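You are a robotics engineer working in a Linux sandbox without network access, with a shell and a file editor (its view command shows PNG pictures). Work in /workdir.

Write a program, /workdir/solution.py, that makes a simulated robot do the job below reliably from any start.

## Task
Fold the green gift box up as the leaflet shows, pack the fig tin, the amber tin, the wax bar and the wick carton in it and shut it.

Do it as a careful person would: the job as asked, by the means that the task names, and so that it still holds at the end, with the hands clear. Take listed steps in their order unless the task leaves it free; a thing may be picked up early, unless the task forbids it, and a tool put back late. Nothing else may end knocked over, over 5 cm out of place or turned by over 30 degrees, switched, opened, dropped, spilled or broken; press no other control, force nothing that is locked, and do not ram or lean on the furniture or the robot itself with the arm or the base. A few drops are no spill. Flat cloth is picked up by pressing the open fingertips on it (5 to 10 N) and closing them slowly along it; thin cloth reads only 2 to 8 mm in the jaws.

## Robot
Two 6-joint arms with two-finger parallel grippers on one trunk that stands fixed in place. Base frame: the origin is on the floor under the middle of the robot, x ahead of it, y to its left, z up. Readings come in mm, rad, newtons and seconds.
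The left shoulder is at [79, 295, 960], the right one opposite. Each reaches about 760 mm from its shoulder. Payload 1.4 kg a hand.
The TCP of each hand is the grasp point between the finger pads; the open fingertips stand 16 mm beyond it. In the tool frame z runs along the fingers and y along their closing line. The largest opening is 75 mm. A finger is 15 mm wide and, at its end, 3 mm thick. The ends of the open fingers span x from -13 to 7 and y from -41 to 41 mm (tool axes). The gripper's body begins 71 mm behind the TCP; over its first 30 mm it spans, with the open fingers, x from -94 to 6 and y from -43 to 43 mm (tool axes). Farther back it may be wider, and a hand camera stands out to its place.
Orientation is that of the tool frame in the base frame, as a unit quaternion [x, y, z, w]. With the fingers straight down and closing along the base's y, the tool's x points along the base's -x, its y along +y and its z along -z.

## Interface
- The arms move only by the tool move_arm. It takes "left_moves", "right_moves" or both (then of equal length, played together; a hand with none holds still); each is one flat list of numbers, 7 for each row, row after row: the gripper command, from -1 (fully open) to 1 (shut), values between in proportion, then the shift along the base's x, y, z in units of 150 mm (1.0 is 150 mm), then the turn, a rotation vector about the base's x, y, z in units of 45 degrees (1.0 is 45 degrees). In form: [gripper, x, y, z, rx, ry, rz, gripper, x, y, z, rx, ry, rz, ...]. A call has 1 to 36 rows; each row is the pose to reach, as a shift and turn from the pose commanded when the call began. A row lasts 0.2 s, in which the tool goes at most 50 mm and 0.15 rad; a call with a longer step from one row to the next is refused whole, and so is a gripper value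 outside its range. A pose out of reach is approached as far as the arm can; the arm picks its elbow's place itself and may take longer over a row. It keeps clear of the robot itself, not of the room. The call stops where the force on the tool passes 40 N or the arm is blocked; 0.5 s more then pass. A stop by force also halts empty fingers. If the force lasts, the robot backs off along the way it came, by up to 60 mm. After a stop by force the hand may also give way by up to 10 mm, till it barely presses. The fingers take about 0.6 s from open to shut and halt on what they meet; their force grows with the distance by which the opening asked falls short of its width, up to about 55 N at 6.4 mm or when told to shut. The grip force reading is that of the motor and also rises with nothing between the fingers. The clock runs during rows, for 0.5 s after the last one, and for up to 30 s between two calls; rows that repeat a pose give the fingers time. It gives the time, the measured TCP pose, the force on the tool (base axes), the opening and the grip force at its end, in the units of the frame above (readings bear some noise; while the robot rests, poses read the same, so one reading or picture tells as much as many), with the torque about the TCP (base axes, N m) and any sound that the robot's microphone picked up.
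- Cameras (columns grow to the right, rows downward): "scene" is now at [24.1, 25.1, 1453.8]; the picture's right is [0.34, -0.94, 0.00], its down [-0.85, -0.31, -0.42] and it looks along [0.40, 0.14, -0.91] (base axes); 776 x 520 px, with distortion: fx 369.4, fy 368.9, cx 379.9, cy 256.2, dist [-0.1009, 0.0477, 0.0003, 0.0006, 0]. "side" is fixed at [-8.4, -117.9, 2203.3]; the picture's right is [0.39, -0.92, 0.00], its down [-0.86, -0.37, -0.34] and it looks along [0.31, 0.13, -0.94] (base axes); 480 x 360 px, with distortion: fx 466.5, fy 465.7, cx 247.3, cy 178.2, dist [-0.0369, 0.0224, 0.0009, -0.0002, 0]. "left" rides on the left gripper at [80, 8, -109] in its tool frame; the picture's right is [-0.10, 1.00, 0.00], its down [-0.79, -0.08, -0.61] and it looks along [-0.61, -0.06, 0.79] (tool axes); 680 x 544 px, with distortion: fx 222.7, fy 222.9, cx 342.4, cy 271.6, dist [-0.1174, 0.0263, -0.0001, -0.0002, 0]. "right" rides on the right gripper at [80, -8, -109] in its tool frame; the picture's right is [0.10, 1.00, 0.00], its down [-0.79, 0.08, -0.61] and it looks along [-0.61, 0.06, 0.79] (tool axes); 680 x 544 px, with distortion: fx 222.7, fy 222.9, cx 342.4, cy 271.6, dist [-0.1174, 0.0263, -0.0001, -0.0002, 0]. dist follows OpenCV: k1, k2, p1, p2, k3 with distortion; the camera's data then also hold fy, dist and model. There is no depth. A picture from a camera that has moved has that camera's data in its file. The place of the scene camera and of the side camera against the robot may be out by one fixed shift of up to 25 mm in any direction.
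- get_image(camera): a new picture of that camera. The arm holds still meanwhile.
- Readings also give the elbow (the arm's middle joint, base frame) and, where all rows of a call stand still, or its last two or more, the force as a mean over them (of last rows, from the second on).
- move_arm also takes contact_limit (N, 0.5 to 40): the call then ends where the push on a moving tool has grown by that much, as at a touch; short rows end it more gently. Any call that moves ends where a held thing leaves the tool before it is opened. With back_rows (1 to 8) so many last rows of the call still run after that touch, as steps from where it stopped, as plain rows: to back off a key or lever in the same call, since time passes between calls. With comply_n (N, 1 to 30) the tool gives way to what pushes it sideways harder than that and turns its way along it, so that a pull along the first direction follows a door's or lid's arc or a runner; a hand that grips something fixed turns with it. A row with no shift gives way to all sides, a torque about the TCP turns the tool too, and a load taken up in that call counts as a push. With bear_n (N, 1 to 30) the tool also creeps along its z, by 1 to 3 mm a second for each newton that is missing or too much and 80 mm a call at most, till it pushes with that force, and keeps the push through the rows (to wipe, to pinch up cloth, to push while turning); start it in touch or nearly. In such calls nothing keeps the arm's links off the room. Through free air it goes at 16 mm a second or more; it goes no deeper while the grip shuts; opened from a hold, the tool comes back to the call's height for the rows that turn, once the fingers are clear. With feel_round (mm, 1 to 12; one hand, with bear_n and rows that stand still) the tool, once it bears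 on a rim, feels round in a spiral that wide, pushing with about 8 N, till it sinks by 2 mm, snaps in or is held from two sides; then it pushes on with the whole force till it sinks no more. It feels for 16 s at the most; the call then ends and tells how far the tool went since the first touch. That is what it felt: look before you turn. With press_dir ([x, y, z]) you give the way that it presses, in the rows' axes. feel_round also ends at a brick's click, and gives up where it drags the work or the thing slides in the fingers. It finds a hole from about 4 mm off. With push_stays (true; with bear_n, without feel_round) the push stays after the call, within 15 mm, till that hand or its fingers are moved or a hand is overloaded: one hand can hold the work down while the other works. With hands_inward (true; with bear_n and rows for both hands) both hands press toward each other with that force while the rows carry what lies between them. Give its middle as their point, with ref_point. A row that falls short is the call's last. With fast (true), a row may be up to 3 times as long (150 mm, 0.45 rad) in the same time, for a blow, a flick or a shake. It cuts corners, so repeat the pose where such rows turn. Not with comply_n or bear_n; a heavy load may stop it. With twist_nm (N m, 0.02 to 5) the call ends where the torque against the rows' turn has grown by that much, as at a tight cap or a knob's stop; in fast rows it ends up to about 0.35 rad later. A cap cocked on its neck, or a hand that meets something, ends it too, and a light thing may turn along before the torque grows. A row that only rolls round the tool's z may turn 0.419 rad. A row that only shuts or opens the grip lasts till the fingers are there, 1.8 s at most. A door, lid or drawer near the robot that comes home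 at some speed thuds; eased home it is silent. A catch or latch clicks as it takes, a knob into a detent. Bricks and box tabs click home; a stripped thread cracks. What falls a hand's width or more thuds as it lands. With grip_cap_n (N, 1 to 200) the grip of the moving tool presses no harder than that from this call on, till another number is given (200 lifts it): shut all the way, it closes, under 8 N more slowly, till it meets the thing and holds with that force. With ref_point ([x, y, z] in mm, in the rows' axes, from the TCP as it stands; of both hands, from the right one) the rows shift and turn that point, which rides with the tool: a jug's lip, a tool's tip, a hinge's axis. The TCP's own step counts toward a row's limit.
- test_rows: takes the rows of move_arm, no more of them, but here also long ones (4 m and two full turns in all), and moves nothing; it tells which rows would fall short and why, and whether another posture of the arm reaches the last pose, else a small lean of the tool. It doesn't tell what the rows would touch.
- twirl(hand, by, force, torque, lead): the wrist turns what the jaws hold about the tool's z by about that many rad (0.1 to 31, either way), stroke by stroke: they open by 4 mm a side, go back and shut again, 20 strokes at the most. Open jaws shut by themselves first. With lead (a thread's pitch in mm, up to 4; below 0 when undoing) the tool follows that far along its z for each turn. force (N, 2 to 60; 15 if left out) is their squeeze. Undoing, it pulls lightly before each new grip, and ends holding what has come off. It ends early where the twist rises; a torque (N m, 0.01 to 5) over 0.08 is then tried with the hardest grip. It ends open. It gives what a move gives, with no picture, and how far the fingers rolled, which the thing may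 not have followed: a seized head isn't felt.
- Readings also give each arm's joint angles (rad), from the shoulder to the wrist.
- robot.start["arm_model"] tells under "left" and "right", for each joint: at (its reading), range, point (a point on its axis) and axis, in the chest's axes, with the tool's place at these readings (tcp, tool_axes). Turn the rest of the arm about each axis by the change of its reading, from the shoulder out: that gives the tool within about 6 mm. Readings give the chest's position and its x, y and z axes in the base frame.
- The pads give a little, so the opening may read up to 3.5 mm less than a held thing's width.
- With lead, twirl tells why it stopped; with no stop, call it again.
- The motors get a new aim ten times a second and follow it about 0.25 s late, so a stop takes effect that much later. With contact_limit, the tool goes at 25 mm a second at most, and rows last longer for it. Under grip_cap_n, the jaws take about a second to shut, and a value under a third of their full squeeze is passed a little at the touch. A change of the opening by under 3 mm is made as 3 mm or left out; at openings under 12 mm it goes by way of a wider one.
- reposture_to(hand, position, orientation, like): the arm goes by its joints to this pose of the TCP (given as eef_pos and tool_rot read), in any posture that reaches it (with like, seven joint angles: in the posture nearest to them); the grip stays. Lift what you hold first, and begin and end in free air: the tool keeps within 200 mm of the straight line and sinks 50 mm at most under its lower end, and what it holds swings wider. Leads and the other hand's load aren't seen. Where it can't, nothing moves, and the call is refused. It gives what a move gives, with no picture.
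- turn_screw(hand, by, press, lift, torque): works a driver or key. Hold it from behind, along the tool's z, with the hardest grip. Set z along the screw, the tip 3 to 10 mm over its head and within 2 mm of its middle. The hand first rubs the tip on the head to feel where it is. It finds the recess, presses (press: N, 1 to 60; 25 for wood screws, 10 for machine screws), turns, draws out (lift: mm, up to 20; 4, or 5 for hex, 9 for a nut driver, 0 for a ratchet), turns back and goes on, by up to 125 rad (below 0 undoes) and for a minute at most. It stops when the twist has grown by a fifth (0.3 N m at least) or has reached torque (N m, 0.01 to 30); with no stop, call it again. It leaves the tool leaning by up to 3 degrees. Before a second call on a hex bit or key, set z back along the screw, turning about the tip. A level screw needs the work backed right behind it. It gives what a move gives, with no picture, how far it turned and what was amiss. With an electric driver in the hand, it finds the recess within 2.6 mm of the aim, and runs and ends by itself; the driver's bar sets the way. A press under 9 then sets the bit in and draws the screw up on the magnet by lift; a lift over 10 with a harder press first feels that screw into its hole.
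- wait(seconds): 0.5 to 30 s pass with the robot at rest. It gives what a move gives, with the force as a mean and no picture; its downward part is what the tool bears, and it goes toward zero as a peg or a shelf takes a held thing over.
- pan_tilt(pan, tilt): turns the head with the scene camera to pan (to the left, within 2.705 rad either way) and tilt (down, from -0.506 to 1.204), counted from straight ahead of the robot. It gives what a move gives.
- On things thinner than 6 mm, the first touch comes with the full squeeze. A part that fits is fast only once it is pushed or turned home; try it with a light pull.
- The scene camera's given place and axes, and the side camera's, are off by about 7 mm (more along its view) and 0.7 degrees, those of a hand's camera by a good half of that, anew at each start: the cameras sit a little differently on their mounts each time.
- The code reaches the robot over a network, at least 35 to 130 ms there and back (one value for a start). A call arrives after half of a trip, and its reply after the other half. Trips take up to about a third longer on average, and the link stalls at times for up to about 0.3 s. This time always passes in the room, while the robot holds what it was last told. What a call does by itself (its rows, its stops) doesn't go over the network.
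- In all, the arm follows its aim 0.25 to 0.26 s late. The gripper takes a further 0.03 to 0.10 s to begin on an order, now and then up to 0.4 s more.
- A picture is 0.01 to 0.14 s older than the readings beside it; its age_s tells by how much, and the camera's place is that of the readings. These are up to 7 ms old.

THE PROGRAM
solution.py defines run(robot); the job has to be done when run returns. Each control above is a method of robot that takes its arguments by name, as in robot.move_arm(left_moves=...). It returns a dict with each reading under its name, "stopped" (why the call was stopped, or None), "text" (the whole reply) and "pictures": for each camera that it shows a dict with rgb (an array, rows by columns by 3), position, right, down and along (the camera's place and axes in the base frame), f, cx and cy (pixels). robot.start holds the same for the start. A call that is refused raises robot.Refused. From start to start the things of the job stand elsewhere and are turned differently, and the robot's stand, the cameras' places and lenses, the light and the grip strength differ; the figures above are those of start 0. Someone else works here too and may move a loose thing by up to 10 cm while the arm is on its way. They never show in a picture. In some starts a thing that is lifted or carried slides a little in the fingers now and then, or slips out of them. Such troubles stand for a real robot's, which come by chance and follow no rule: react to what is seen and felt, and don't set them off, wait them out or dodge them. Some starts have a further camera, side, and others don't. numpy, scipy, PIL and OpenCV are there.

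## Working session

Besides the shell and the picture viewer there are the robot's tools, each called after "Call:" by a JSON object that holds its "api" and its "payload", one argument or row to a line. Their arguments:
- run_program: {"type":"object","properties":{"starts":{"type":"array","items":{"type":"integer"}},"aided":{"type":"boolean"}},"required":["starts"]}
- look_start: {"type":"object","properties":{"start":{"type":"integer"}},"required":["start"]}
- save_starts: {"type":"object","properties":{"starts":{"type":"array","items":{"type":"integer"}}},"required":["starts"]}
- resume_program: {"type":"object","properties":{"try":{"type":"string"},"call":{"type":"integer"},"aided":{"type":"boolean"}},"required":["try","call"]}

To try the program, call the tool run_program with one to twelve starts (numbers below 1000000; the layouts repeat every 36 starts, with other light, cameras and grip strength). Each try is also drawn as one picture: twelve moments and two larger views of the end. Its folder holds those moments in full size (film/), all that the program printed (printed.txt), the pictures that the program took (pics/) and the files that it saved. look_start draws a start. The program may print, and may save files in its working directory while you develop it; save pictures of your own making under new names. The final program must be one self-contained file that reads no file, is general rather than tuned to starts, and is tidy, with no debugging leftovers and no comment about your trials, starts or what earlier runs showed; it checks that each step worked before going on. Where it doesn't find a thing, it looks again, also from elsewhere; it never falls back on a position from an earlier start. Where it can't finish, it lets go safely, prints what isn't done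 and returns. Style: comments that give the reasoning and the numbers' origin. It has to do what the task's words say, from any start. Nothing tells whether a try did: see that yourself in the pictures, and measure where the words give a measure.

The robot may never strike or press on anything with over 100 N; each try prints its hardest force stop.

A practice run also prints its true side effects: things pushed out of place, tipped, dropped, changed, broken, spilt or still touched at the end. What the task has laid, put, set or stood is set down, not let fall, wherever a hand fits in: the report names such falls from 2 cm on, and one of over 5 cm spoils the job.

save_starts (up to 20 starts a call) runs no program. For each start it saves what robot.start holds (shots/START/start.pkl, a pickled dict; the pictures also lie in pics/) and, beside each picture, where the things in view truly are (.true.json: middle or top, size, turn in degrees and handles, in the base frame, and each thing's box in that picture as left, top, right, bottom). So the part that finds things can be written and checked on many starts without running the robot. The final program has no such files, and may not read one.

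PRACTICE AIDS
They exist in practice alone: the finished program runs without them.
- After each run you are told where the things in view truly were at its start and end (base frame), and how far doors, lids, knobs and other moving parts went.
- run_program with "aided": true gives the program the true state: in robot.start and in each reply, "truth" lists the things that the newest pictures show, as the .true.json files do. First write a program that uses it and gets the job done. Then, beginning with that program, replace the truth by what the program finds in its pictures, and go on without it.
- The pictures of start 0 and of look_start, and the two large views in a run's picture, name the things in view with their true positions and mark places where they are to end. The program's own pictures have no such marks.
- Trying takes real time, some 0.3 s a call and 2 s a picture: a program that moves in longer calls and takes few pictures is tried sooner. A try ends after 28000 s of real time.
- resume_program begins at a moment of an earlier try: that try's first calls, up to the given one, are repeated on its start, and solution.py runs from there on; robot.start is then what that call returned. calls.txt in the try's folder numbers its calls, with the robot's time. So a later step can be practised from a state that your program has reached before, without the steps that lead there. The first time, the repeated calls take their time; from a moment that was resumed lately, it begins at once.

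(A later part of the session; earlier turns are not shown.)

```bash
cd /workdir; cat new/f_steps.py
```

```text
def haul(rig):
    """Slides the box to its stand, held by a standing side; a wide turn takes several holds."""
    for _ in range(7):
        if rig.at_stand(12, 4):
            return

        def grasp(side, roll, nod, f, depth, angle=90, width=None, lift=0):
            x, y, yaw = rig.placed() + f * (rig.stand - rig.placed())
            tip, M = (WALL - depth) * ray(angle) + (0, HALF_V, lift), np.diag([1, SIDE[side], 1])
            R = rz(yaw) @ M @ rx(angle - 90) @ M @ rz(roll) @ ry(-nod) @ DOWN
            return (x, y, rig.box()[1][2]) + rz(yaw) @ M @ tip - R @ TIP, R, width, np.zeros(6)

        steps, options = np.linspace(0, 1, 13), []
        for name, side, roll, nod in product(HANDS, HANDS, (0, 180), (0, 15, 30)):
            angle = rig.folds[side + " side"]
            if angle > 60:
                margins = np.minimum.accumulate([min(margin(rig, name, *grasp(side, roll, nod, f, depth, a)[:2])
                                                     for depth in (28, -30) for a in {90, 90 if f else angle}) for f in steps])
                n = (margins > 0.7).sum()
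                options.append((n, min(margins[n - 1], 1.5) - nod / 30 + (side == "left"), name, (side, roll, nod), angle))
        n, _, name, how, angle = max(options)
        if n < 2:
            break
        hand, steps = Hand(rig, name), steps[:n]
        rig.park(OTHER[name])
        hand.go(*hand.rise(), grasp(*how, 0, -30, angle, 40))
        hand.look()
        hand.go(grasp(*how, 0, 28, angle), step=15)
        hand.grip(0)
        hand.go(grasp(*how, 0, 28, angle), rest=3)
        hand.go(*(grasp(*how, f, 28, lift=3) for f in steps), grasp(*how, steps[-1], 28), step=20, turn=0.08)
        rig.place(rig.placed() + steps[-1] * (rig.stand - rig.placed()))
        rig.unsure(5, 3)
        hand.grip(40)
        hand.go(grasp(*how, 0, 28), grasp(*how, 0, 28), grasp(*how, 0, -30), step=15)
        hand.look()
        hand.park()
    raise Unfinished("the box could not be moved to where the hands can work on it")


# ---------------------------------------------------------------- the goods

# Places in the box (u, v), in the order of packing, and the hand that packs each. They leave 18 mm to
# the sides for the fingers and the wings, and 11 mm to the front wall for the flap.
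SEATS = {"fig tin": (-23, -42, "right"), "amber tin": (30, -42, "right"), "wax bar": (3, 49, "left"), "wick carton": (3, 6.5, "left")}
GRIP_HEIGHT, PACK_NOD = 7, 20


def across(name):
    return np.ptp(GOODS[name][0][:, 1])


def top_rim(name, pose):
    """Points round the top of a thing that lies at a pose."""
    top = GOODS[name][0][GOODS[name][0][:, 2] > 0]
    if len(top) == 4:
        top = np.vstack([np.linspace(top[i], top[j], 8) for i, j in ((0, 1), (1, 3), (3, 2), (2, 0))])
    return top * (1, 1, 2) @ rz(pose[2]).T + (*pose[:2], TABLE)


def over(rig, place, z, yaw, nod, width=None):
    """A waypoint with the fingertips z over a place of the table; the hand faces and leans toward yaw."""
    R = rz(yaw) @ ry(-nod) @ DOWN
    return np.array([*place[:2], rig.box()[1][2] + z]) - R @ TIP, R, width, np.zeros(6)


def seat(rig, name):
    """The pose of a thing in the box; its yaw is also the way that the hand faces as it puts it there."""
    (u, v, hand), (B, origin) = SEATS[name], rig.box()
    return np.array([*(origin + B @ (u, v, 0))[:2], rig.placed()[2] + 180 * (hand == "right")])


def seat_moves(rig):
    for name, (*_, hand) in SEATS.items():
        pose = seat(rig, name)
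        rig.move({hand: [over(rig, pose, z, pose[2], PACK_NOD) for z in (75, GRIP_HEIGHT)]})
        rig.park(hand)


def obstacles(rig, name):
    """Points on the standing card and on the other goods."""
    rims = rig.rims()
    return np.vstack([rims[rims[:, 2] > TABLE + 6], *(top_rim(other, pose) for other, pose in rig.goods.items() if other != name),
                      (0, 0, 0)])


def shortfall(points, others, gap):
    """How much higher points would have to be to clear all others that lie within a gap of them in plan."""
    return ((others[:, 2] + 6 - points[:, 2:]) * (cdist(points[:, :2], others[:, :2]) < gap)).max()


def grip_margin(rig, name, hand, place, yaw, nod, others):
    """How safely a hand can come down round a thing at a place."""
    p, R = over(rig, place, GRIP_HEIGHT, yaw, nod)[:2]
    fingers = np.array([(x, side * (across(name) / 2 + 13), z) for side in (-1, 1) for x, z in ((2, 16), (-8, 6), (-25, -15), (2, -15))])
    if shortfall(p + HULL @ R.T, others, 28) > 0 or shortfall(p + fingers @ R.T, others, 10) > 0:
        return -1
    return min(1.5, margin(rig, hand, p, R), margin(rig, hand, p + 60 * Z, R))


def grips(rig, name, hand, pose, nods):
    """The ways (margin, yaw, nod) to take a thing that lies at a pose, best first."""
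    others = obstacles(rig, name)
    yaws = range(-180, 180, 20) if "tin" in name else (pose[2], pose[2] + 180)
    return sorted(((grip_margin(rig, name, hand, pose, yaw, nod, others) - abs(nod - PACK_NOD) / 100 - abs(wrap(yaw)) / 2000, yaw, nod)
                   for yaw in yaws for nod in nods), reverse=True)


def sight(rig, name, view, least=0.8):
    pose, goodness = locate_good(view, name, lambda place: inside_table(rig, place) > 0)
    if goodness > least:
        rig.goods[name] = pose
    return goodness > least


def find_goods(rig, names):
    """Looks for things from ever more places, till each has been seen in full."""
    missing, views = set(names), []

    def search(camera):
        if missing:
            views.append(rig.over_table(camera))
            missing.difference_update([name for name in missing if sight(rig, name, views[-1])])

    for camera in ("scene", *HANDS):
        search(camera)
    if missing:
        unclamp(rig)
        rig.stand_back()
        for camera in ("scene", *HANDS):
            search(camera)
    for hand, (x, y, yaw) in product(HANDS, ((300, 260, -60), (300, 100, 0), (400, 260, -30), (330, 100, 70))):
        waypoint = over(rig, (x, SIDE[hand] * y), 190, SIDE[hand] * yaw, 0, 75)
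        if missing and margin(rig, hand, *waypoint[:2]) > 0.5:
            rig.park(OTHER[hand])
            rig.move({hand: [waypoint]})
            search(hand)
    for name in missing:
        if not any(sight(rig, name, view, least) for least in (0.72, 0.6) for view in views):
            raise Unfinished(f"the {name} is not to be seen")


def holds(rig, name, hand):
    return abs(rig.opening(hand) - across(name) + 1) < 4


def fetch(rig, name, hand, yaw, nod):
    """Takes hold of a thing after a last look from close by. Returns its yaw against the hand's."""
    before, arm = rig.goods[name], Hand(rig, hand)
    rig.park(OTHER[hand])
    arm.go(*arm.rise(), over(rig, before, rig.ceiling(), yaw, nod, across(name) + 22), over(rig, before, 55, yaw, nod), grip_cap_n=200)
    if not sight(rig, name, rig.over_table(hand), 0.72) or np.linalg.norm((rig.goods[name] - before)[:2]) > 25:
        raise Blocked(f"the {name} is not where it was")
    pose = rig.goods[name]
    yaw += 0 if "tin" in name else wrap(pose[2] - yaw, 180)
    arm.go(over(rig, pose, 32, yaw, nod), over(rig, pose, GRIP_HEIGHT, yaw, nod), step=12)
    arm.grip(0)
    # 12 N hold all four things and leave no dent in the wax or the carton.
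    arm.go(over(rig, pose, GRIP_HEIGHT, yaw, nod), rest=5, grip_cap_n=12)
    if not holds(rig, name, hand):
        raise Blocked(f"the {name} is not between the fingers")
    rig.load = name, hand, np.array([*pose[:2], yaw]), nod
    return yaw


def carry(rig, name, hand, start, end, nod, lowest, detours=()):
    """Carries a held thing from one pose to over another, on the way that is the lowest."""
    others, options = obstacles(rig, name), []
    for detour in ([], *([d] for d in detours)):
        corners = [start, *([*d[:2], end[2]] for d in detour), end]
        way = [over(rig, pose, 0, pose[2], nod) for pose in corners]
        poses = [between(a[:2], b[:2], f) for a, b in zip(way, way[1:]) for f in np.linspace(0, 1, 15)]
        load = (GOODS[name][0] + (0, 0, 9 - GRIP_HEIGHT)) @ ry(-nod) @ DOWN + TIP
        z = max(lowest, *(shortfall(p + np.vstack([HULL, load]) @ R.T, others, 28) + 8 for p, R in poses))
        options.append((z + 5 * len(detour) + 200 * (min(margin(rig, hand, p + z * Z, R) for p, R, *_ in way) < 0.2), z, corners))
    _, z, corners = min(options, key=lambda option: option[0])
    rig.move({hand: [over(rig, pose, z, pose[2], nod) for pose in corners]}, step=25, carrying=True)


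def set_down(rig, name, hand, pose, nod, opening):
    arm = Hand(rig, hand)
    arm.go(over(rig, pose, 30, pose[2], nod), step=15, rest=0, carrying=True)
    arm.go(over(rig, pose, GRIP_HEIGHT - 1, pose[2], nod), step=8, carrying=True)
    arm.grip(rig.opening(hand) + opening)
    rig.load = None
    arm.go(over(rig, pose, GRIP_HEIGHT, pose[2], nod), rest=3, grip_cap_n=200)
    arm.go(over(rig, pose, 70, pose[2], nod), step=15)
    rig.goods[name] = pose


def clearance(name, pose, zone):
    return cdist(np.vstack([top_rim(name, pose)[:, :2], pose[:2]]), zone).min()


def plan_aside(rig, name, now, later):
    """The hand, its grip and the pose for a thing that has to leave a zone, and if it can also a later one."""
    hand, start, others = SEATS[name][2], rig.goods[name], obstacles(rig, name)
    ways = grips(rig, name, hand, start, (-30, -15, 0, 10, 20, 30, 40))
    spots = PLAN[::5, ::5, :2].reshape(-1, 2)
    spots = spots[inside_table(rig, spots) > 38]
    gaps = [cKDTree(zone).query(spots)[0] - across(name) / 2 for zone in (now, later, others[:, :2])]
    worth = np.minimum(gaps[0], 30) / 15 + np.minimum(gaps[1], 30) / 20 - np.linalg.norm(spots - start[:2], axis=1) / 1000
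    best = -np.inf, None
    for k in np.argsort(-worth):
        if worth[k] + 1.5 < best[0]:
            break
        if gaps[0][k] > 5 and gaps[2][k] > 28 and np.linalg.norm(spots[k] - SHOULDER[:2] * (1, -SIDE[hand])) < 650:
            for yaw in range(-135, 136, 30):
                pose = np.array([*spots[k], yaw])
                if grip_margin(rig, name, hand, pose, yaw, PACK_NOD, others) > 0.3:
                    spare = min(clearance(name, pose, now), 30) / 15 + min(clearance(name, pose, later), 30) / 20 \
                        - np.linalg.norm(pose[:2] - start[:2]) / 1000
                    for value, *grip in {way[2]: way for way in ways[::-1] if way[0] > 0}.values():
                        value = spare + 1.5 * min(1, value, *(grip_margin(rig, name, hand, pose, yaw, nod, others) for nod in {grip[1], PACK_NOD}))
                        best = max(best, (value, (hand, *grip, pose)), key=lambda option: option[0])
    if best[1] is None:
        raise Unfinished(f"there is no place to put the {name} out of the way")
    return best[1]


def put_aside(rig, name, now, later):
    hand, yaw, nod, pose = plan_aside(rig, name, now, later)
    yaw = fetch(rig, name, hand, yaw, nod)
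    carry(rig, name, hand, [*rig.goods[name][:2], yaw], pose, nod, 25)
    set_down(rig, name, hand, pose, nod, 16)


def in_box(rig, name):
    B, origin = rig.box()
    return (np.abs((top_rim(name, rig.goods[name]) - origin) @ B)[:, :2] < (HALF_U + 4, HALF_V + 4)).all()


def pack_one(rig, name):
    hand, (B, origin) = SEATS[name][2], rig.box()
    value, yaw, nod = grips(rig, name, hand, rig.goods[name], [PACK_NOD])[0]
    if value < 0.1:
        return put_aside(rig, name, rig.rims()[:, :2], rig.rims()[:, :2])
    yaw = fetch(rig, name, hand, yaw, nod)
    carry(rig, name, hand, [*rig.goods[name][:2], yaw], seat(rig, name), nod, 70, [origin + B @ (u, v, 0) for u in (0, 60) for v in (-150, 150)])
    rig.look(hand)
    set_down(rig, name, hand, seat(rig, name), nod, 6)
    sight(rig, name, rig.over_table(hand))


# ---------------------------------------------------------------- the job

def let_go(rig):
    """Puts back what is carried, opens the fingers and takes both hands away."""
    if rig.load:
        (name, hand, pose, nod), rig.load = rig.load, None
        if holds(rig, name, hand):
            with suppress(Blocked):
                rig.move({hand: [*Hand(rig, hand).rise(), over(rig, pose, rig.ceiling(), pose[2], nod)]}, step=25, carrying=True)
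                set_down(rig, name, hand, pose, nod, 16)
    for hand in HANDS:
        if hand not in rig.parked:
            arm = Hand(rig, hand)
            arm.grip(min(75, rig.opening(hand) + 30) * (rig.opening(hand) > 0.7))
            with suppress(Blocked):
                arm.go(arm.rise()[0], rest=3, grip_cap_n=200)
    for hand in HANDS:
        try:
            rig.park(hand)
        except Blocked:
            rig.jump(hand, (np.array([260, SIDE[hand] * 370, 1000]), DOWN))
            rig.parked.add(hand)
    rig.clamped = False


def inspect(rig, guesses=({},)):
    """Measures the box with the hands away; if it is not where it was, it is searched on the whole table."""
    rig.park("right")
    if not rig.clamped:
        rig.park("left")
    rig.unsure(3, 2)
    loose = {fold: 6 for guess in guesses for fold in guess}
    try:
        if rig.look("scene", loose, guesses):
            return
    except Blocked:
        pass
    unclamp(rig)
    rig.stand_back()
    view = rig.over_table("scene")
    pose = locate_box(view, rig.folds, rig.placed())[0]
    rig.place((*pose[:2], wrap(pose[2] + 90) - 90))
    rig.unsure(8, 2)
    try:
        rig.look("scene", loose, guesses, view)
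    except Blocked:
        raise Unfinished("the box is not in any state that is known")


def attempt(rig, what, step, check, tries=4):
    """Does a step till its check, which looks for itself, is content."""
    for count in range(tries):
        try:
            step(count)
        except Blocked as why:
            print(f"{what}: {why}")
            let_go(rig)
        if check():
            return
    raise Unfinished(f"could not {what}")


def fold_step(rig, fold, step, least):
    """A step that leaves a fold at an angle of at least so many degrees. It may also move the one that this hangs on."""
    def check():
        rig.play[fold], parent = 2, PANELS[fold][0]
        inspect(rig, [{**guess, **({parent: rig.folds[parent]} if parent in rig.play else {})} for guess in near(fold, 60, 60)])
        return rig.folds[fold] > least

    attempt(rig, f"fold the {fold}", step, check)


def make_room(rig, now, later):
    """Puts aside the goods that lie in a zone of the table."""
    def away(name):
        return clearance(name, rig.goods[name], now) > 4

    def check(name):
        if not sight(rig, name, rig.over_table(SEATS[name][2])):
            find_goods(rig, [name])
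        return away(name)

    for _ in GOODS:
        names = [name for name in GOODS if not away(name)]
        if names:
            name = max(names, key=lambda name: grips(rig, name, SEATS[name][2], rig.goods[name], (0, 20))[0][0])
            attempt(rig, f"put the {name} aside", lambda _: put_aside(rig, name, now, later), lambda: check(name))


def survey(rig):
    """Finds the blank, the table and the leaflet, and calibrates both arms on the blank."""
    for hand in HANDS:
        view, (p, R) = View(rig.robot.start["pictures"][hand]), rig.reading(hand)
        rig.mount[hand] = fit_mount(view, R.T @ view.R, (view.t - p) @ R)[:2]
    rig.stand_back()
    rig.read(rig.robot.pan_tilt(pan=0.0, tilt=1.05))
    view = rig.over_table("scene")
    pose = locate_box(view, {}, (400, 0))[0]
    rig.place((*pose[:2], wrap(pose[2] + 90) - 90))
    rig.unsure(20, 2)
    rig.P[BOX, BOX][2, 2] = 9
    rig.look("scene", view=view)

    def find_site():
        rig.leaflet = locate_leaflet(rig.over_table("scene", view), rig.placed())[0]
        rig.table = locate_table(view, [rig.placed()[:2], rig.leaflet[:2]])

    find_site()
    for name in HANDS:
        hand = Hand(rig, name, -rig.placed()[2])
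        for place, R in (((0, 100, 130), lean(0, 0)), ((-100, 80, 60), lean(-70, 25, -100)),
                         ((60, 100, 70), lean(-90, 30, 30)), ((-20, 40, 50), lean(90, 15))):
            options = (hand.at(np.add(place, (dx, dy, 0)), R) for dx, dy in sorted(product(range(-160, 121, 40), (-80, -40, 0, 40, 80)), key=np.linalg.norm))
            waypoint = next((option for option in options if margin(rig, name, *option[:2]) > 1), None)
            if waypoint:
                hand.go(waypoint)
                hand.look()
        hand.park()
    find_site()
    find_goods(rig, [name for name in GOODS if not sight(rig, name, view)])


def plan(rig):
    """Chooses who stands the first side up where the blank lies, and a stand for the box in each later
    stage. Returns that choice, the stands, and the zone of the table that each stage needs."""
    pose = rig.placed()

    def best(move, side, folds, *more):
        ways = sorted(product(HANDS, (0, 180), (0, 15, 30), *more), key=lambda how: (how[0] != side) + np.abs(how[2:]) @ (0.07, 0.01)[:len(how) - 2])
        found = -np.inf, None
        for rank, how in enumerate(ways):
            price = 0.4 * rank / len(ways)
            if 1 - price > found[0]:
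                value = Rehearsal(pose, folds, lambda r: move(r, side, *how)).margin(rig, pose, found[0] + price) - price
                found = max(found, (value, how), key=lambda option: option[0])
        return found

    options = [(side, best(pry, side, {}), best(sweep, side, {side + " side": 10}, (0, -70, 70, -130, 160))) for side in HANDS]
    side, (_, prying), (_, sweeping) = max(options, key=lambda option: min(option[1][0], option[2][0]))
    first = side, prying, sweeping
    rehearsal = Rehearsal(pose, {}, lambda r: side_moves(r, *first))
    stands, zones = {"first side": pose}, {"first side": rehearsal.footprint(pose)}
    rig.margins["first side"] = rehearsal.margin(rig, pose)

    def each(*moves):
        def do(r):
            for move, *how in moves:
                move(r, *how)
                r.parked = set(HANDS) - ({"left"} if r.clamped else set())
        return do

    # The lid needs 285 mm to swing round to the right, and the tins a strip beyond that.
    y = max(20, rig.table[1] + 365)
    second = OTHER[first[0]]
    sides = {side + " side": 90 for side in HANDS}
    ears = {fold: 90 for fold in FOLDS if "side" in fold or "ear" in fold}
    tray = {**ears, **dict.fromkeys(LOCKED, 90), "back wall": 32}
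    stages = [("ears", {first[0] + " side": 90, first[0] + " front ear": -33, first[0] + " back ear": -33}, (385, y - 20, 0), each((side_moves, second), *((ear_moves, *how) for how in product(HANDS, (-1, 1))))),
              ("walls", ears, (380, y, -88), each((front_moves,), (back_moves,))),
              *((name, tray, (370, 0, yaw), each((bend_moves, name))) for name, (_, _, yaw, _) in LID_FOLDS.items()),
              ("lid", {**tray, **dict.fromkeys(LID_FOLDS, 60)}, (370, 20, -88),
               each((flatten_moves, "left wing"), (flatten_moves, "right wing"), (seat_moves,), (shut_moves,)))]
    for name, folds, wish, moves in stages:
        rehearsal = Rehearsal((0, 0, wish[2]), folds, moves)
        before, pose = pose, choose_stand(rig, rehearsal, np.array(wish))
        flat = swept({**folds, "back wall": 0}, pose, pose) if name == "lid" else np.zeros((0, 2))
        stands[name], zones[name] = pose, np.vstack([rehearsal.footprint(pose), swept(folds, before, pose), flat])
        rig.margins[name] = rehearsal.margin(rig, pose)
    return first, stands, zones


def begin(rig, stage):
    """Clears the table for a stage."""
    rig.stand, now = rig.stands[stage], rig.zones.pop(stage)
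    make_room(rig, now, np.vstack([now, *rig.zones.values()]))


def stage_survey(rig):
    survey(rig)
    rig.margins = {}
    rig.first, rig.stands, rig.zones = plan(rig)


def stage_sides(rig):
    begin(rig, "first side")
    first, second = rig.first[0], OTHER[rig.first[0]]
    fold_step(rig, first + " side", lambda count: side_moves(rig, *rig.first), 78)
    begin(rig, "ears")
    fold_step(rig, second + " side", lambda count: (haul(rig), side_moves(rig, second)), 78)


def stage_ears(rig):
    for side, (end, ear) in product(HANDS, ((-1, " front ear"), (1, " back ear"))):
        fold_step(rig, side + ear, lambda count: (haul(rig), ear_moves(rig, side, end)), 65)


def stage_turn(rig):
    begin(rig, "walls")
    attempt(rig, "turn the box", lambda count: haul(rig), lambda: rig.at_stand(12, 4))


def stage_front(rig):
    def check():
        inspect(rig, [dict(zip(LOCKED, angles)) for angles in ((90, 90, 90), *product((3, 25, 50), (3, 30, 55), (3, 30, 60)))])
        return rig.folds["front wall"] > 82 and "click" in rig.heard

    attempt(rig, "fold and lock the front wall", lambda count: (haul(rig), front_moves(rig)), check)
    rig.folds.update(dict.fromkeys(LOCKED, 90))
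    rig.play = {fold: sd for fold, sd in rig.play.items() if fold not in LOCKED}


def stage_back(rig):
    rig.play["lid"] = 2
    fold_step(rig, "back wall", lambda count: back_moves(rig), 15)
    rig.play["back wall"] = 4


def stage_bend(rig):
    for name in LID_FOLDS:
        begin(rig, name)
        fold_step(rig, name, lambda count: bend_moves(rig, name), 42)


def settle_box(rig):
    if not rig.at_stand(20, 5):
        clamp(rig)
    unclamp(rig)


def stage_wings(rig):
    begin(rig, "lid")
    for name in ("left wing", "right wing"):
        attempt(rig, f"crease the {name}", lambda count: (settle_box(rig), flatten_moves(rig, name)), lambda: rig.folds[name] > 90)


def stage_pack(rig):
    def check(name):
        if not in_box(rig, name):
            find_goods(rig, [name])
        return in_box(rig, name)

    for name in SEATS:
        attempt(rig, f"pack the {name}", lambda count: pack_one(rig, name), lambda: check(name))


def stage_shut(rig):
    open_ = {fold: rig.folds[fold] for fold in ("back wall", "lid", *LID_FOLDS)}

    def check():
        inspect(rig, [{fold: 90 for fold in open_}, *({**open_, "back wall": wall, "lid": lid} for wall in (30, 50, 70) for lid in (0, 20, 40, 60))])
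        return rig.folds["back wall"] + rig.folds["lid"] > 174

    inspect(rig)
    attempt(rig, "shut the lid", lambda count: (settle_box(rig), shut_moves(rig)), check, 2)


STAGES = [stage_survey, stage_sides, stage_ears, stage_turn, stage_front, stage_back, stage_bend, stage_wings, stage_pack, stage_shut]
```

```bash
cd /workdir; sed -n 1,140p new/a_geo.py; ls runs | tail -30; ls
```

```text
import re
from collections import namedtuple
from contextlib import suppress
from copy import copy
from itertools import product

import cv2
import numpy as np
from scipy.optimize import least_squares
from scipy.spatial import cKDTree
from scipy.spatial.distance import cdist
from scipy.spatial.transform import Rotation

# Lengths are in mm, forces in N, the folds' and the tool's angles in degrees, joints in rad.
HANDS = ("left", "right")
OTHER = {"left": "right", "right": "left"}
SIDE = {"left": 1, "right": -1}
X, Y, Z = np.eye(3)
TABLE = 740.0                    # height of the table top
DOWN = np.diag([-1.0, 1, -1])    # tool axes with the fingers straight down, closing along y
TIP = (1.5, 0, 16)               # middle of the fingers' ends in the tool frame


class Unfinished(Exception):
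    """A step that cannot be got done."""


def turned(vector):
    """Matrix of a rotation vector (rad)."""
    return cv2.Rodrigues(np.array(vector, float))[0]


def turn_of(matrix):
    """Rotation vector (rad) of a matrix."""
    return Rotation.from_matrix(matrix).as_rotvec()


def rx(degrees):
    return turned(np.radians(degrees) * X)


def ry(degrees):
    return turned(np.radians(degrees) * Y)


def rz(degrees):
    return turned(np.radians(degrees) * Z)


def heading(degrees):
    return rz(degrees)[:, 0]


def wrap(degrees, period=360):
    return (degrees + period / 2) % period - period / 2


def lean(azimuth, tilt, yaw=0):
    """Attitude of a hand that is turned by yaw and whose fingers point tilt off plumb toward azimuth."""
    return turned(np.radians(tilt) * heading(azimuth - 90)) @ rz(yaw)


def ruler(degrees):
    """Cosine and sine of an angle."""
    return heading(degrees)[:2]


# ---------------------------------------------------------------- arms

# Link lengths and joint ranges are those of robot.start["arm_model"]; the left arm mirrors the right.
SHOULDER = np.array([60, -300, 960.0])
WRIST_TO_TCP = np.array([44, 0, 166.3])
UPPER_ARM, FOREARM = 264.0, np.array([245, 0, 60.0])
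TOOL_AT_ZERO = np.array([[0, 0, 1], [0, 1, 0], [-1, 0, 0.0]])
MIRROR = np.diag([1.0, -1, 1])
JOINT_LOW = np.array([-2.583, -1.536, 0.035, -1.536, 0.035, -2.059])
JOINT_HIGH = np.array([3.019, 2.059, 3.054, 1.536, 3.107, 2.059])


def chain(hand, q):
    """TCP, tool axes, a point on each joint's axis and these axes."""
    A = turned(q[0] * Z)
    pitch = q[1] + q[2] - np.pi / 2
    shoulder = SHOULDER + 20 * A[:, 0]
    elbow = shoulder + A @ turned(q[1] * Y)[:, 2] * UPPER_ARM
    wrist = elbow + A @ turned(pitch * Y) @ FOREARM
    B = A @ turned((pitch + q[3]) * Y)
    knuckle = wrist + 74 * B[:, 0]
    R = B @ turned((np.pi / 2 - q[4]) * Z) @ turned(q[5] * X) @ TOOL_AT_ZERO
    p = knuckle + R @ WRIST_TO_TCP
    points = np.array([SHOULDER, shoulder, elbow, wrist, knuckle, knuckle])
    axes = np.array([Z, A[:, 1], A[:, 1], A[:, 1], -B[:, 2], R[:, 2]])
    if hand == "left":
        return MIRROR @ p, MIRROR @ R @ MIRROR, points @ MIRROR, -axes @ MIRROR
    return p, R, points, axes


def forward(hand, q):
    return chain(hand, q)[:2]


def inverse(hand, p, R):
    """Joint angles for a pose of the TCP, or None where the arm is too short."""
    if hand == "left":
        p, R = MIRROR @ p, MIRROR @ R @ MIRROR
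    w = p - R @ WRIST_TO_TCP - SHOULDER
    q1 = np.arctan2(w[1], w[0])
    A = turned(q1 * Z)
    z = A.T @ R[:, 2]
    q5 = np.pi / 2 - np.arcsin(np.clip(z[1], -1, 1))
    pitch = np.arctan2(-z[2], z[0])
    pitch += 2 * np.pi * (pitch < -np.pi / 2)
    M = (A @ turned(pitch * Y) @ turned((np.pi / 2 - q5) * Z)).T @ R @ TOOL_AT_ZERO.T
    out, up = np.hypot(w[0], w[1]) - 20 - 74 * np.cos(pitch), w[2] + 74 * np.sin(pitch)
    span, fore = np.hypot(out, up), np.linalg.norm(FOREARM)
    c = (UPPER_ARM ** 2 + fore ** 2 - span ** 2) / (2 * UPPER_ARM * fore)
    if abs(c) > 1:
        return None
    q2 = np.arctan2(out, up) - np.arccos((UPPER_ARM ** 2 + span ** 2 - fore ** 2) / (2 * UPPER_ARM * span))
    q3 = np.pi - np.arccos(c) + np.arctan2(FOREARM[2], FOREARM[0])
    return np.array([q1, q2, q3, pitch - (q2 + q3 - np.pi / 2), q5, np.arctan2(M[2, 1], M[1, 1])])


# Corners of the gripper's racks and body, of its camera and of the wrist, in the tool frame.
HULL = np.array([(x, y, z) for xs, half, zs in (((-80, 6), 50, (-55, -71)), ((-94, 6), 43, (-71, -101)),
                                                ((65, 95), 22, (-95, -125)), ((-74, -14), 30, (-166, -200)))
                 for x in np.linspace(*xs, 3) for y in (-half, 0, half) for z in zs], float)


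def room(p, R):
    """How far (mm) the hand stays off the table and off what the robot keeps clear of by itself: the
    plate that the arms stand on (below z = 865, behind x = 165) and 75 mm round the shoulders."""
    x, y, z = (p + HULL @ R.T).T
    shoulders = np.maximum(np.hypot(x - SHOULDER[0], np.abs(y) + SHOULDER[1]) - 75, z - 1060)
    return min(np.maximum(x - 165, z - 865).min(), shoulders.min(), z.min() - TABLE)


def bones(hand, p, R):
    """Points along the forearm, the wrist and the gripper."""
    points = chain(hand, inverse(hand, p, R))[2]
066_start13
067_start13
068_start13
069_start13
070_start13
071_start13
072_start13
073_start13
074_start13
075_start13
076_start13
077_start13
078_start13
079_start13
080_start13
081_start13
082_start13
083_start13
084_start13
085_start0
085_start13
085_start5
086_start0
086_start13
087_start0
087_start13
088_start0
088_start13
089_start13
090_start13
D
L
S
T
__pycache__
mk.sh
new
old1
pics
runs
shots
solution.py
src
start0
tmp
```

```bash
cd /workdir; sed -n 140,249p new/a_geo.py; cat runs/090_start13/log.txt | tail -75 | sed 's/ w0.0 g[34].//; s/^ \. //' | cut -c1-130 | head -50
```

```text
    points = chain(hand, inverse(hand, p, R))[2]
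    joints = points[2], points[3], points[4], p + R @ (-44, 0, -80)
    return np.concatenate([np.linspace(a, b, n) for a, b, n in zip(joints, joints[1:], (10, 4, 4))])


def leeway(hand, p, R):
    """How far (rad) the nearest joint is from its end at a pose; below zero it is out of reach."""
    q = inverse(hand, p, R)
    # The last bit of the elbow's way adds little reach, and counts half.
    return -9.0 if q is None else min((q - JOINT_LOW).min(), ((JOINT_HIGH - q) * (1, 1, 0.5, 1, 1, 1)).min())


# ---------------------------------------------------------------- the blank

# The box's frame: origin on the table under the middle of the floor, u toward the lid, v to the
# left, z up. The outlines are measured on the flat blank.
CARD = 1.5
HALF_U, HALF_V, WALL = 65.5, 86.2, 48.6


def panel(parent, pivot, axis, outline, flip=1):
    outline = np.array(outline, float)[::flip] * [1, flip]
    return parent, np.array([pivot[0], flip * pivot[1], 0.0]), np.array([flip * axis[0], axis[1], 0.0]), outline


def strip(u0, u1, half0, half1):
    return [(u0, -half0), (u1, -half1), (u1, half1), (u0, half0)]


# name: the panel that it hangs on, a point of the crease, the axis that folds it inward, outline
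PANELS = {
    "floor": panel(None, (0, 0), (0, 0), strip(-HALF_U, HALF_U, HALF_V, HALF_V)),
    "front wall": panel("floor", (-HALF_U, 0), (0, 1), strip(-114.1, -HALF_U, HALF_V, HALF_V)),
    "wall top": panel("front wall", (-114.1, 0), (0, 1), strip(-120, -114.1, 84, 84)),
    "inner wall": panel("wall top", (-120, 0), (0, 1), [
        (-165.8, -81.2), (-120, -84), (-120, 84), (-165.8, 81.2), (-165.8, 65), (-168, 63), (-168, 31),
        (-165.8, 29), (-165.8, -29), (-168, -31), (-168, -63), (-165.8, -65)]),
    "back wall": panel("floor", (HALF_U, 0), (0, -1), strip(HALF_U, 114, 84.5, 84.5)),
    "lid": panel("back wall", (114, 0), (0, -1), strip(114, 237.2, 82.1, 82.1)),
    "flap": panel("lid", (237.2, 0), (0, -1), strip(237.2, 277.3, 77, 65.5)),
}
for _hand, _flip in SIDE.items():
    PANELS[_hand + " side"] = panel("floor", (0, HALF_V), (1, 0), [
        (-62.7, HALF_V), (62.7, HALF_V), (62.7, 135.1), (-62.7, 135.1)], _flip)
    PANELS[_hand + " front ear"] = panel(_hand + " side", (-62.7, 0), (0, 1), [
        (-121, 90), (-62.7, 90), (-62.7, 133.5), (-103.5, 133.5), (-121, 124.2)], _flip)
    PANELS[_hand + " back ear"] = panel(_hand + " side", (62.7, 0), (0, -1), [
        (62.7, 90), (117, 90), (117, 124.2), (99.5, 133.4), (62.7, 133.4)], _flip)
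    PANELS[_hand + " wing"] = panel("lid", (0, 82.1), (1, 0), [
        (120.5, 82.1), (231.4, 82.1), (215.3, 122.7), (167, 122.7), (150, 115.5), (137, 106.3), (125.5, 93)], _flip)
FOLDS = list(PANELS)[1:]


def frames(folds):
    """For each panel, the turn and shift that take its flat outline to its place in the box's frame."""
    out = {"floor": (np.eye(3), CARD / 2 * Z)}
    for name in FOLDS:
        parent, pivot, axis, _ = PANELS[name]
        (R0, t0), R = out[parent], turned(np.radians(folds.get(name, 0)) * axis)
        out[name] = R0 @ R, R0 @ (pivot - R @ pivot) + t0
    return out


def hangs_on(name, fold):
    return name is not None and (name == fold or hangs_on(PANELS[name][0], fold))


def within(outline, points):
    a, b = outline, np.roll(outline, -1, 0)
    x, y = points[:, :1], points[:, 1:2]
    with np.errstate(all="ignore"):
        crossed = ((a[:, 1] > y) != (b[:, 1] > y)) & (x < (b - a)[:, 0] * (y - a[:, 1]) / (b - a)[:, 1] + a[:, 0])
    return crossed.sum(1) % 2 == 1


def sample_rims(step=4.0):
    """Points along all outlines: their panel, place, direction, and whether the card is cut there."""
    rows = []
    for name, (*_, outline) in PANELS.items():
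        for a, b in zip(outline, np.roll(outline, -1, 0)):
            length = np.linalg.norm(b - a)
            n = int((length - 3) / step)
            rows += [(name, (*a + (b - a) * (1.5 + (i + 0.5) * (length - 3) / n) / length, 0), (*(b - a) / length, 0))
                     for i in range(n)]
    names, points, along = (np.array(column) for column in zip(*rows))
    beyond = points + 0.2 * np.cross(along, Z)
    creased = np.zeros(len(names), bool)
    for name, (parent, *_, outline) in PANELS.items():
        joined = [n for n in PANELS if n == parent or PANELS[n][0] == name]
        creased |= np.isin(names, joined) & within(outline, beyond)
    return names, points, along, ~creased


RIM_PANEL, RIM_POINT, RIM_ALONG, RIM_CUT = sample_rims()


def sight_lines(placed, eye, points, own=None):
    """Whether the rays from the eye through the points meet card: before the point, and anywhere."""
    rays = points - eye
    before, anywhere = np.zeros((2, len(points)), bool)
    for name, (R, t) in placed.items():
        e, d = (eye - t) @ R, rays @ R
        with np.errstate(all="ignore"):
            s = -e[2] / d[:, 2]
        met = within(PANELS[name][3], e + d * s[:, None]) & (s > 0) & (own != name)
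        anywhere |= met
        before |= met & ((1 - s) * np.linalg.norm(rays, axis=1) > 2)
    return before, anywhere


219  l [-51 -60 22] is [-61 -62 28] F [-6 -3 -1] w73.5 g0  fw=52 iw=71 lfe=92 wt=7
220  r [27 -83 16] is [27 -80 19] F [1 -1 1] w31.5 g0  rs=87
221  l [-207 -23 131] is [-208 -20 131] F [0 -3 -0] w73.7 g0  
222  r [242 -29 131] is [241 -29 129] F [-0 -0 -0] w31.5 g0  
   look 223 s  460/522  box [385 18] -89 off [-17 3 -1] -0.3 wt=65(7) iw=19(71) fw=46(52) OFF
  => fold and lock the front wall False | rs=87 rfe=90 ls=88 lfe=92 rbe=93 fw=52 lbe=92 wt=7 iw=71
TRY fold and lock the front wall 2 call 223
224  r [25 -90 84] is [25 -91 81] F [-0 1 1] w40.7 g0  
   look 225 r  148/201 [0 -3 -0] box [387 18] -89 off [-15 3 -1] -0.4 wt=65(7) iw=19(71) fw=46(52) rbe=86(93) OFF
226  r [25 -87 21] is [29 -87 19] F [-0 -0 3] w40.7 g0  
227  r [25 -87 21] is [28 -87 18] F [0 -1 2] w1.5 g58  
228  r [25 -85 21] is [26 -81 20] F [1 -2 2] w1.5 g58  rs=92 BOX[406 18 743 -90 1]
229  l [-181 -60 25] is [-181 -61 25] F [1 0 2]  
230  l [-177 -60 7] is [-175 -61 7] F [-0 -1 2]  
   look 231 l  201/245 [2 -2 -1] box [389 20] -90 off [-17 2 -3] 0.5 tilt 1 wt=65(7) iw=19(71) fw=46(52) rbe=86(93) OFF
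232  r [25 -85 21] is [27 -83 16] F [1 -0 14] w1.5 g58  BOX[408 19 741 -89 0]
232  l [-140 -60 5] is [-139 -64 3] F [-2 -1 1]  
   look 233 l  213/231 [1 -1 0] box [390 21] -89 off [-18 2 -1] -0.2 wt=61(7) iw=16(71) fw=46(52) rbe=86(93) OFF
234  l [-71 -60 32] is [-83 -65 32] F [-10 -4 6] w64.6 g0  fw=91 wt=41
235  l [-43 -60 50] is [-43 -63 48] F [-3 -1 1] w65.2 g1  fw=84 wt=15
236  l [-47 -60 37] is [-51 -62 30] F [0 1 3] w54.3 g0  fw=75 iw=89 wt=24
237  l [-47 -60 29] is [-51 -61 25] F [-3 -2 2] w51.7 g1  fw=60 iw=92
238  l [-48 -60 25] is [-52 -61 23] F [-3 -1 0] w46.9 g2  fw=56 iw=97
239  l [-49 -60 22] is [-52 -61 20] F [-2 1 -2] w43.9 g22  fw=59 iw=119 lfe=90 wt=-0
240  l [-51 -60 19] is [-51 -60 20] F [-7 -4 1] w43.1 g56  fw=64 iw=123 lfe=123 wt=-5 BOX[409 19 743 -90 1]
241  l [-53 -60 15] is [-49 -59 19] F [-8 -5 3] w44.3 g58  bw=2 fw=71 iw=118 lfe=134
242  l [-55 -60 9] is [-52 -60 15] F [-8 -5 5] w45.8 g58  fw=75 iw=110 lfe=137 wt=2
243  l [-62 -60 9] is [-55 -58 13] F [3 3 2] w46.4 g16  iw=105 wt=7
BLOCKED the inner wall does not come down
244  l [-55 -58 13] is [-55 -60 14] F [-4 -4 1] w75.0 g0  fw=58 iw=72 lfe=92
245  r [26 -84 17] is [26 -81 19] F [2 -2 -1] w31.5 g0  rs=87
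246  l [-204 -29 147] is [-203 -31 143] F [1 -3 -1] w75.0 g0  bw=-0 fw=52 BOX[415 20 741 -91 0]
247  r [245 -35 147] is [246 -35 144] F [-1 -2 -0] w31.5 g0  
   look 248 s  477/518  box [396 22] -90 off [-19 2 -1] 0.5 wt=66(7) iw=19(72) fw=46(52) OFF
  => fold and lock the front wall False | rs=87 rfe=90 ls=88 lfe=92 rbe=93 fw=52 lbe=92 wt=7 iw=72
TRY fold and lock the front wall 3 call 248
249  r [0 83 79] is [-3 80 80] F [6 -8 -1] w40.7 g0  
   look 250 r  150/203 [-1 -8 -5] box [400 23] -90 off [-15 3 -1] 0.7 wt=66(7) iw=19(72) fw=46(52) OFF
251  r [-0 85 21] is [2 85 21] F [1 -1 1] w40.7 g0  
252  r [-0 85 21] is [2 84 19] F [2 -3 2] w1.7 g58  ls=92 BOX[412 20 741 -90 0]
253  r [-1 66 21] is [-2 69 21] F [-4 7 2] w1.5 g58  BOX[398 18 741 -89 0]
254  r [0 86 79] is [1 86 75] F [-0 1 -2] w39.5 g0  ls=89
   look 255 r  175/225 [1 -3 0] box [384 22] -88 off [-14 4 -1] 0.6 wt=66(7) iw=19(72) OFF
256  r [246 -33 143] is [247 -33 142] F [0 3 -2] w39.5 g0  
257  r [25 -85 84] is [24 -86 81] F [0 0 1] w39.5 g0  
   look 258 r  128/187 [-1 -0 0] box [385 22] -88 off [-13 4 -1] 0.6 wt=66(7) iw=19(72) OFF
259  r [25 -87 21] is [25 -89 20] F [-0 1 2] w39.5 g0  
260  r [25 -87 21] is [26 -90 20] F [-0 1 2] w1.5 g58  rs=88 BOX[396 18 741 -89 0]
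261  r [25 -85 21] is [24 -83 22] F [2 -6 2] w1.5 g58  rs=92 BOX[400 21 743 -89 1]
262  l [-181 -60 25] is [-184 -58 24] F [0 1 2]  
```

```bash
cd /workdir; for r in 089 090; do echo == $r; awk '/TRY fold and lock the front wall 0/,/TRY fold and lock the front wall 1/' runs/${r}_start13/log.txt | sed 's/ w0.0 g[34].//; s/^ \. //' | cut -c1-120 | sed -n '12,62p' | grep -v " r \[" ; done; ls runs/050*
```

```text
== 089
164  l [-140 -60 5] is [-143 -57 1] F [-4 2 -0]  
   look 165 l  241/264 [-4 -3 0] box [381 15] -89 off [-16 1 -2] 0.6 wt=7(8) iw=8(8) fw=14(13) 
166  l [-128 -60 3] is [-132 -62 3] F [-4 -2 2]  iw=15 wt=19
167  l [-118 -60 3] is [-115 -62 5] F [-5 -1 4]  wt=38
168  l [-107 -60 3] is [-109 -61 2] F [-7 -3 3]  iw=13 wt=45
169  l [-89 -60 27] is [-90 -61 28] F [-5 -1 -0]  fw=53 iw=2 wt=20
170  l [-84 -60 33] is [-82 -60 33] F [-3 2 -4]  fw=64
171  l [-78 -60 35] is [-78 -61 33] F [-3 1 -2]  fw=70
172  l [-71 -60 36] is [-71 -61 34] F [-4 0 -2]  fw=82
173  l [-67 -60 36] is [-66 -61 34] F [-4 -1 0]  fw=90
174  l [-67 -60 36] is [-66 -62 34] F [-2 1 0]  
175  l [-70 -60 60] is [-68 -61 59] F [-1 0 0]  fw=85
176  l [-79 -60 65] is [-73 -64 68] F [0 -1 -1] w33.4 g0  wt=23
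177  l [-74 -60 60] is [-71 -61 61] F [-2 -1 3] w39.3 g0  fw=87 wt=25
178  l [-70 -60 55] is [-68 -61 56] F [-1 0 3] w43.3 g0  fw=90 iw=5 wt=27
179  l [-68 -60 49] is [-66 -60 52] F [-2 0 4] w43.3 g0  iw=6 wt=33
180  l [-66 -60 45] is [-63 -61 50] F [-2 -0 5] w40.7 g2  iw=8 wt=39
181  l [-64 -60 42] is [-61 -61 46] F [-3 -3 6] w40.7 g1  iw=10 wt=48
182  l [-62 -60 39] is [-59 -61 43] F [-2 -1 6] w36.9 g2  wt=60
183  l [-62 -60 39] is [-59 -61 39] F [-0 0 6] w34.2 g2  fw=88 wt=78
184  l [-62 -60 39] is [-59 -61 39] F [0 1 6] w34.4 g2  
185  l [-56 -60 34] is [-59 -62 37] F [-4 -0 6] w37.4 g0  iw=18 wt=80
186  l [-52 -60 27] is [-53 -62 28] F [-2 -3 6] w37.4 g1  iw=21 wt=94
187  l [-53 -60 25] is [-55 -61 26] F [-2 -3 5] w32.1 g1  iw=31 lfe=90 wt=98
188  l [-55 -60 22] is [-55 -61 25] F [-1 -3 5] w26.0 g1  iw=42 rfe=91
189  l [-55 -60 24] is [-57 -61 24] F [-3 -3 2] w21.9 g2  iw=54
190  l [-62 -60 24] is [-61 -60 23] F [4 3 2] w16.1 g13  iw=67 wt=95
191  l [-62 -60 5] is [-60 -61 18] F [-2 -1 28] w16.3 g15  
192  l [-60 -60 6] is [-59 -61 21] F [-4 -3 5] w15.8 g36  iw=70 wt=93
193  l [-60 55 70] is [-65 50 68] F [-1 -2 0] ['the right forearm leant on something, up to 6 N'] iw=38 wt=84
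   look 194 l  143/149 [1 -6 -1] box [384 17] -89 off [-14 3 -1] -0.2 wt=82(84) iw=99(38) fw=90(89) OFF
195  l [-61 55 50] is [-64 55 50] F [1 1 1]  wt=82
196  l [-61 55 50] is [-64 54 48] F [-2 -2 8]  
197  l [-61 55 50] is [-65 53 46] F [-1 -1 15]  
198  l [-61 55 50] is [-64 51 43] F [-0 1 22]  wt=91
199  l [-61 55 50] is [-64 49 38] F [-1 -1 27]  
200  l [-61 55 90] is [-61 55 88] F [-1 -1 -1]  
201  l [-208 -23 116] is [-209 -21 114] F [1 4 -0]  l=-0 wt=85
   look 205 s  450/480  box [383 17] -89 off [-15 2 -1] -0.2 wt=69(56) iw=25(37) fw=51(52) OFF
  => fold and lock the front wall False | rs=87 rfe=90 ls=89 lfe=90 rbe=93 fw=52 lbe=92 wt=56 iw=37
TRY fold and lock the front wall 1 call 205
== 090
164  l [-140 -60 5] is [-143 -60 1] F [-2 -0 1]  
   look 165 l  243/262 [-4 -2 0] box [380 15] -89 off [-15 1 -2] 0.7 wt=7(8) iw=7(7) fw=14(14) 
166  l [-128 -60 3] is [-130 -64 3] F [-4 -2 2]  iw=15 wt=20
167  l [-118 -60 3] is [-116 -63 3] F [-5 -3 2]  wt=35
168  l [-108 -60 3] is [-109 -62 3] F [-6 -3 2]  fw=15 iw=13 wt=44
169  l [-89 -60 27] is [-88 -62 28] F [-5 -1 -2]  fw=56 iw=1 wt=19
170  l [-84 -60 33] is [-83 -61 32] F [-3 0 -4]  fw=63
171  l [-78 -60 35] is [-78 -60 33] F [-3 0 -3]  fw=70
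172  l [-71 -60 36] is [-70 -61 34] F [-3 1 -2]  fw=85
173  l [-67 -60 36] is [-67 -62 34] F [-4 -1 -0]  fw=90
174  l [-67 -60 36] is [-67 -62 34] F [-3 0 -1]  
175  l [-70 -60 60] is [-68 -62 59] F [-0 2 -2]  fw=86
176  l [-79 -60 65] is [-73 -62 68] F [0 0 -3] w33.4 g0  wt=22
177  l [-74 -60 61] is [-71 -62 61] F [-2 -0 3] w39.3 g0  fw=88
178  l [-70 -60 55] is [-69 -61 56] F [-2 1 3] w43.3 g0  fw=90 iw=3 wt=25
179  l [-67 -60 50] is [-66 -62 52] F [-2 1 4] w43.3 g0  iw=6 wt=33
180  l [-65 -60 45] is [-63 -62 49] F [-3 0 6] w43.3 g1  iw=8 wt=41
181  l [-63 -60 41] is [-61 -62 46] F [-3 -3 5] w43.3 g1  iw=10 wt=49
182  l [-61 -60 38] is [-59 -62 41] F [-2 -0 6] w40.7 g2  wt=65
183  l [-60 -60 37] is [-58 -61 40] F [-2 -2 7] w38.0 g2  iw=13 wt=69
184  l [-54 -60 31] is [-58 -61 33] F [-4 -2 8] w41.2 g1  iw=33 wt=71
185  l [-51 -60 24] is [-53 -62 24] F [-2 -3 6] w41.2 g1  iw=50
186  l [-51 -60 19] is [-53 -62 20] F [-1 -3 5] w35.5 g1  iw=63 wt=73
187  l [-53 -60 15] is [-55 -61 15] F [-2 -3 4] w29.8 g1  iw=75
188  l [-55 -60 9] is [-56 -62 11] F [-3 -3 4] w21.9 g1  iw=87
189  l [-62 -60 9] is [-64 -60 11] F [1 2 1] w7.0 g41  iw=109 lfe=90 rfe=90 wt=71
190  l [-62 -60 3] is [-65 -61 7] F [0 -0 22] w7.0 g41  
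191  l [-65 -60 6] is [-63 -61 5] F [2 2 0] w12.2 g1  iw=106 wt=69
192  l [-65 55 70] is [-66 54 70] F [-2 -6 0]  fw=52 iw=61 wt=41
   look 193 l  169/191 [2 -5 -1] box [383 17] -89 off [-13 3 -1] -0.0 wt=47(41) iw=57(61) fw=52(52) OFF
194  l [-208 -21 129] is [-210 -22 128] F [0 5 0]  
   look 198 s  391/413  box [383 17] -89 off [-15 2 -1] 0.5 wt=55(41) iw=54(61) fw=49(52) OFF
  => fold and lock the front wall False | rs=87 rfe=90 ls=88 lfe=89 rbe=93 fw=52 lbe=92 wt=41 iw=61
TRY fold and lock the front wall 1 call 198
calls.txt
film
film.png
log.txt
look_202.pkl
look_214.pkl
pics
printed.txt
solution.py
state_caught.pkl
state_front.pkl
```

```bash
cd /workdir; cat runs/050_start13/log.txt | cut -c1-170 | head -50; grep -n "def run" -A45 runs/050_start13/solution.py | tail -60
```

```text
193  l [-53 -60 15] is [-51 -60 20] F [-3 -2 6] w28.7 g2  iw=42 wt=100
       90.5 99.8 42.4 tab [-29.6 0.0 9.3]
194  l [-56 -60 4] is [-55 -60 15] F [-4 -3 7] w21.1 g4  iw=58 lfe=91
       90.5 99.8 58.3 tab [-41.4 0.0 2.7]
195  l [-60 -60 4] is [-58 -60 14] F [1 3 7] w16.1 g10  iw=84 rfe=90 wt=82
       90.5 81.6 84.4 tab [-47.8 0.0 2.5]
    STOP 196 row 3 (left hand): the held thing left the tool; the comman
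197  l [-62 -60 4] is [-63 -56 11] F [1 1 1] w9.3 g0  iw=104 wt=74
       90.3 74.5 104.4 tab [-58.9 0.0 1.9]
198  l [-62 -60 10] is [-62 -58 13] F [-3 -1 0] w7.0 g48  
       90.2 75.7 104.7 tab [-60.1 0.0 1.8]
199  l [-62 -60 10] is [-62 -58 13] F [-3 -2 -1] w8.6 g2  wt=76
       90.1 76.4 103.4 tab [-59.6 0.0 1.7]
wall at -3.4319215104552256
200  l [-62 -60 12] is [-63 -60 11] F [2 2 -1] w11.6 g0  iw=102
       90.1 76.8 102.2 tab [-58.9 0.0 1.7]
201  l [-62 55 70] is [-60 54 69] F [-2 -4 -0] w0.0 g45  ls=89
       90.0 77.5 101.5 tab [-58.9 0.0 1.6]
SAVED caught at call 201
   look 202 left  121/162 moved [1.3 -2.0 -0.1] box [382 25] -90.6 off [-13.2 0.8 -1.1] -0.6 
203  l [-61 55 50] is [-62 55 51] F [-0 -1 2] w0.0 g45  wt=78
       90.0 77.9 101.0 tab [-58.8 0.0 1.6]
    SOUND 204 heard: click, click ['heard']
204  l [-61 55 50] is [-62 55 49] F [0 1 9] w0.0 g44 ['heard: click, click'] iw=96 wt=83
       89.9 83.3 95.8 tab [-58.9 0.0 1.1]
205  l [-61 55 50] is [-62 54 47] F [-1 -1 16] w0.0 g45  
       89.9 83.7 95.4 tab [-58.9 0.0 1.0]
206  l [-61 55 50] is [-62 53 45] F [-0 0 22] w0.0 g44  iw=90 wt=90
       90.0 89.6 89.5 tab [-58.8 0.0 0.4]
207  l [-61 55 50] is [-63 51 39] F [-1 -1 27] w0.0 g44  
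       90.0 90.3 88.9 tab [-58.9 0.0 0.3]
208  l [-61 55 90] is [-60 56 90] F [-1 -0 -2] w0.0 g44  BOX[396 24 741 -90 0]
       90.0 90.3 88.9 tab [-58.9 0.0 0.3]
210  l [-199 -25 116] is [-201 -25 112] F [1 3 0] w0.0 g44  
211  r [25 -86 21] is [26 -89 16] F [-1 3 -1] w1.5 g58  BOX[392 24 743 -91 1]
212  r [25 -86 84] is [25 -90 80] F [1 0 -3] w39.5 g0  BOX[392 24 741 -91 0]
213  r [250 -21 116] is [253 -24 114] F [-1 -6 0] w39.5 g0  
   look 214 scene  394/434  box [378 27] -90.9 off [-13.9 2.7 -1.1] 0.1 
SAVED front at call 214
{'right side': 91.6, 'right front ear': 89.6, 'left side': 89.2, 'left front ear': 89.6, 'right back ear': 90.6, 'front wall': 89.4, 'left back ear': 90.4, 'wall top': 90
954:def run(robot):
955-    r=start(robot,('043','half')); r.cheat=True; r.quiet=False
956-    front(r); r.unsure(3,2); r.look('scene'); r.save('front'); log(r.tfolds())
```

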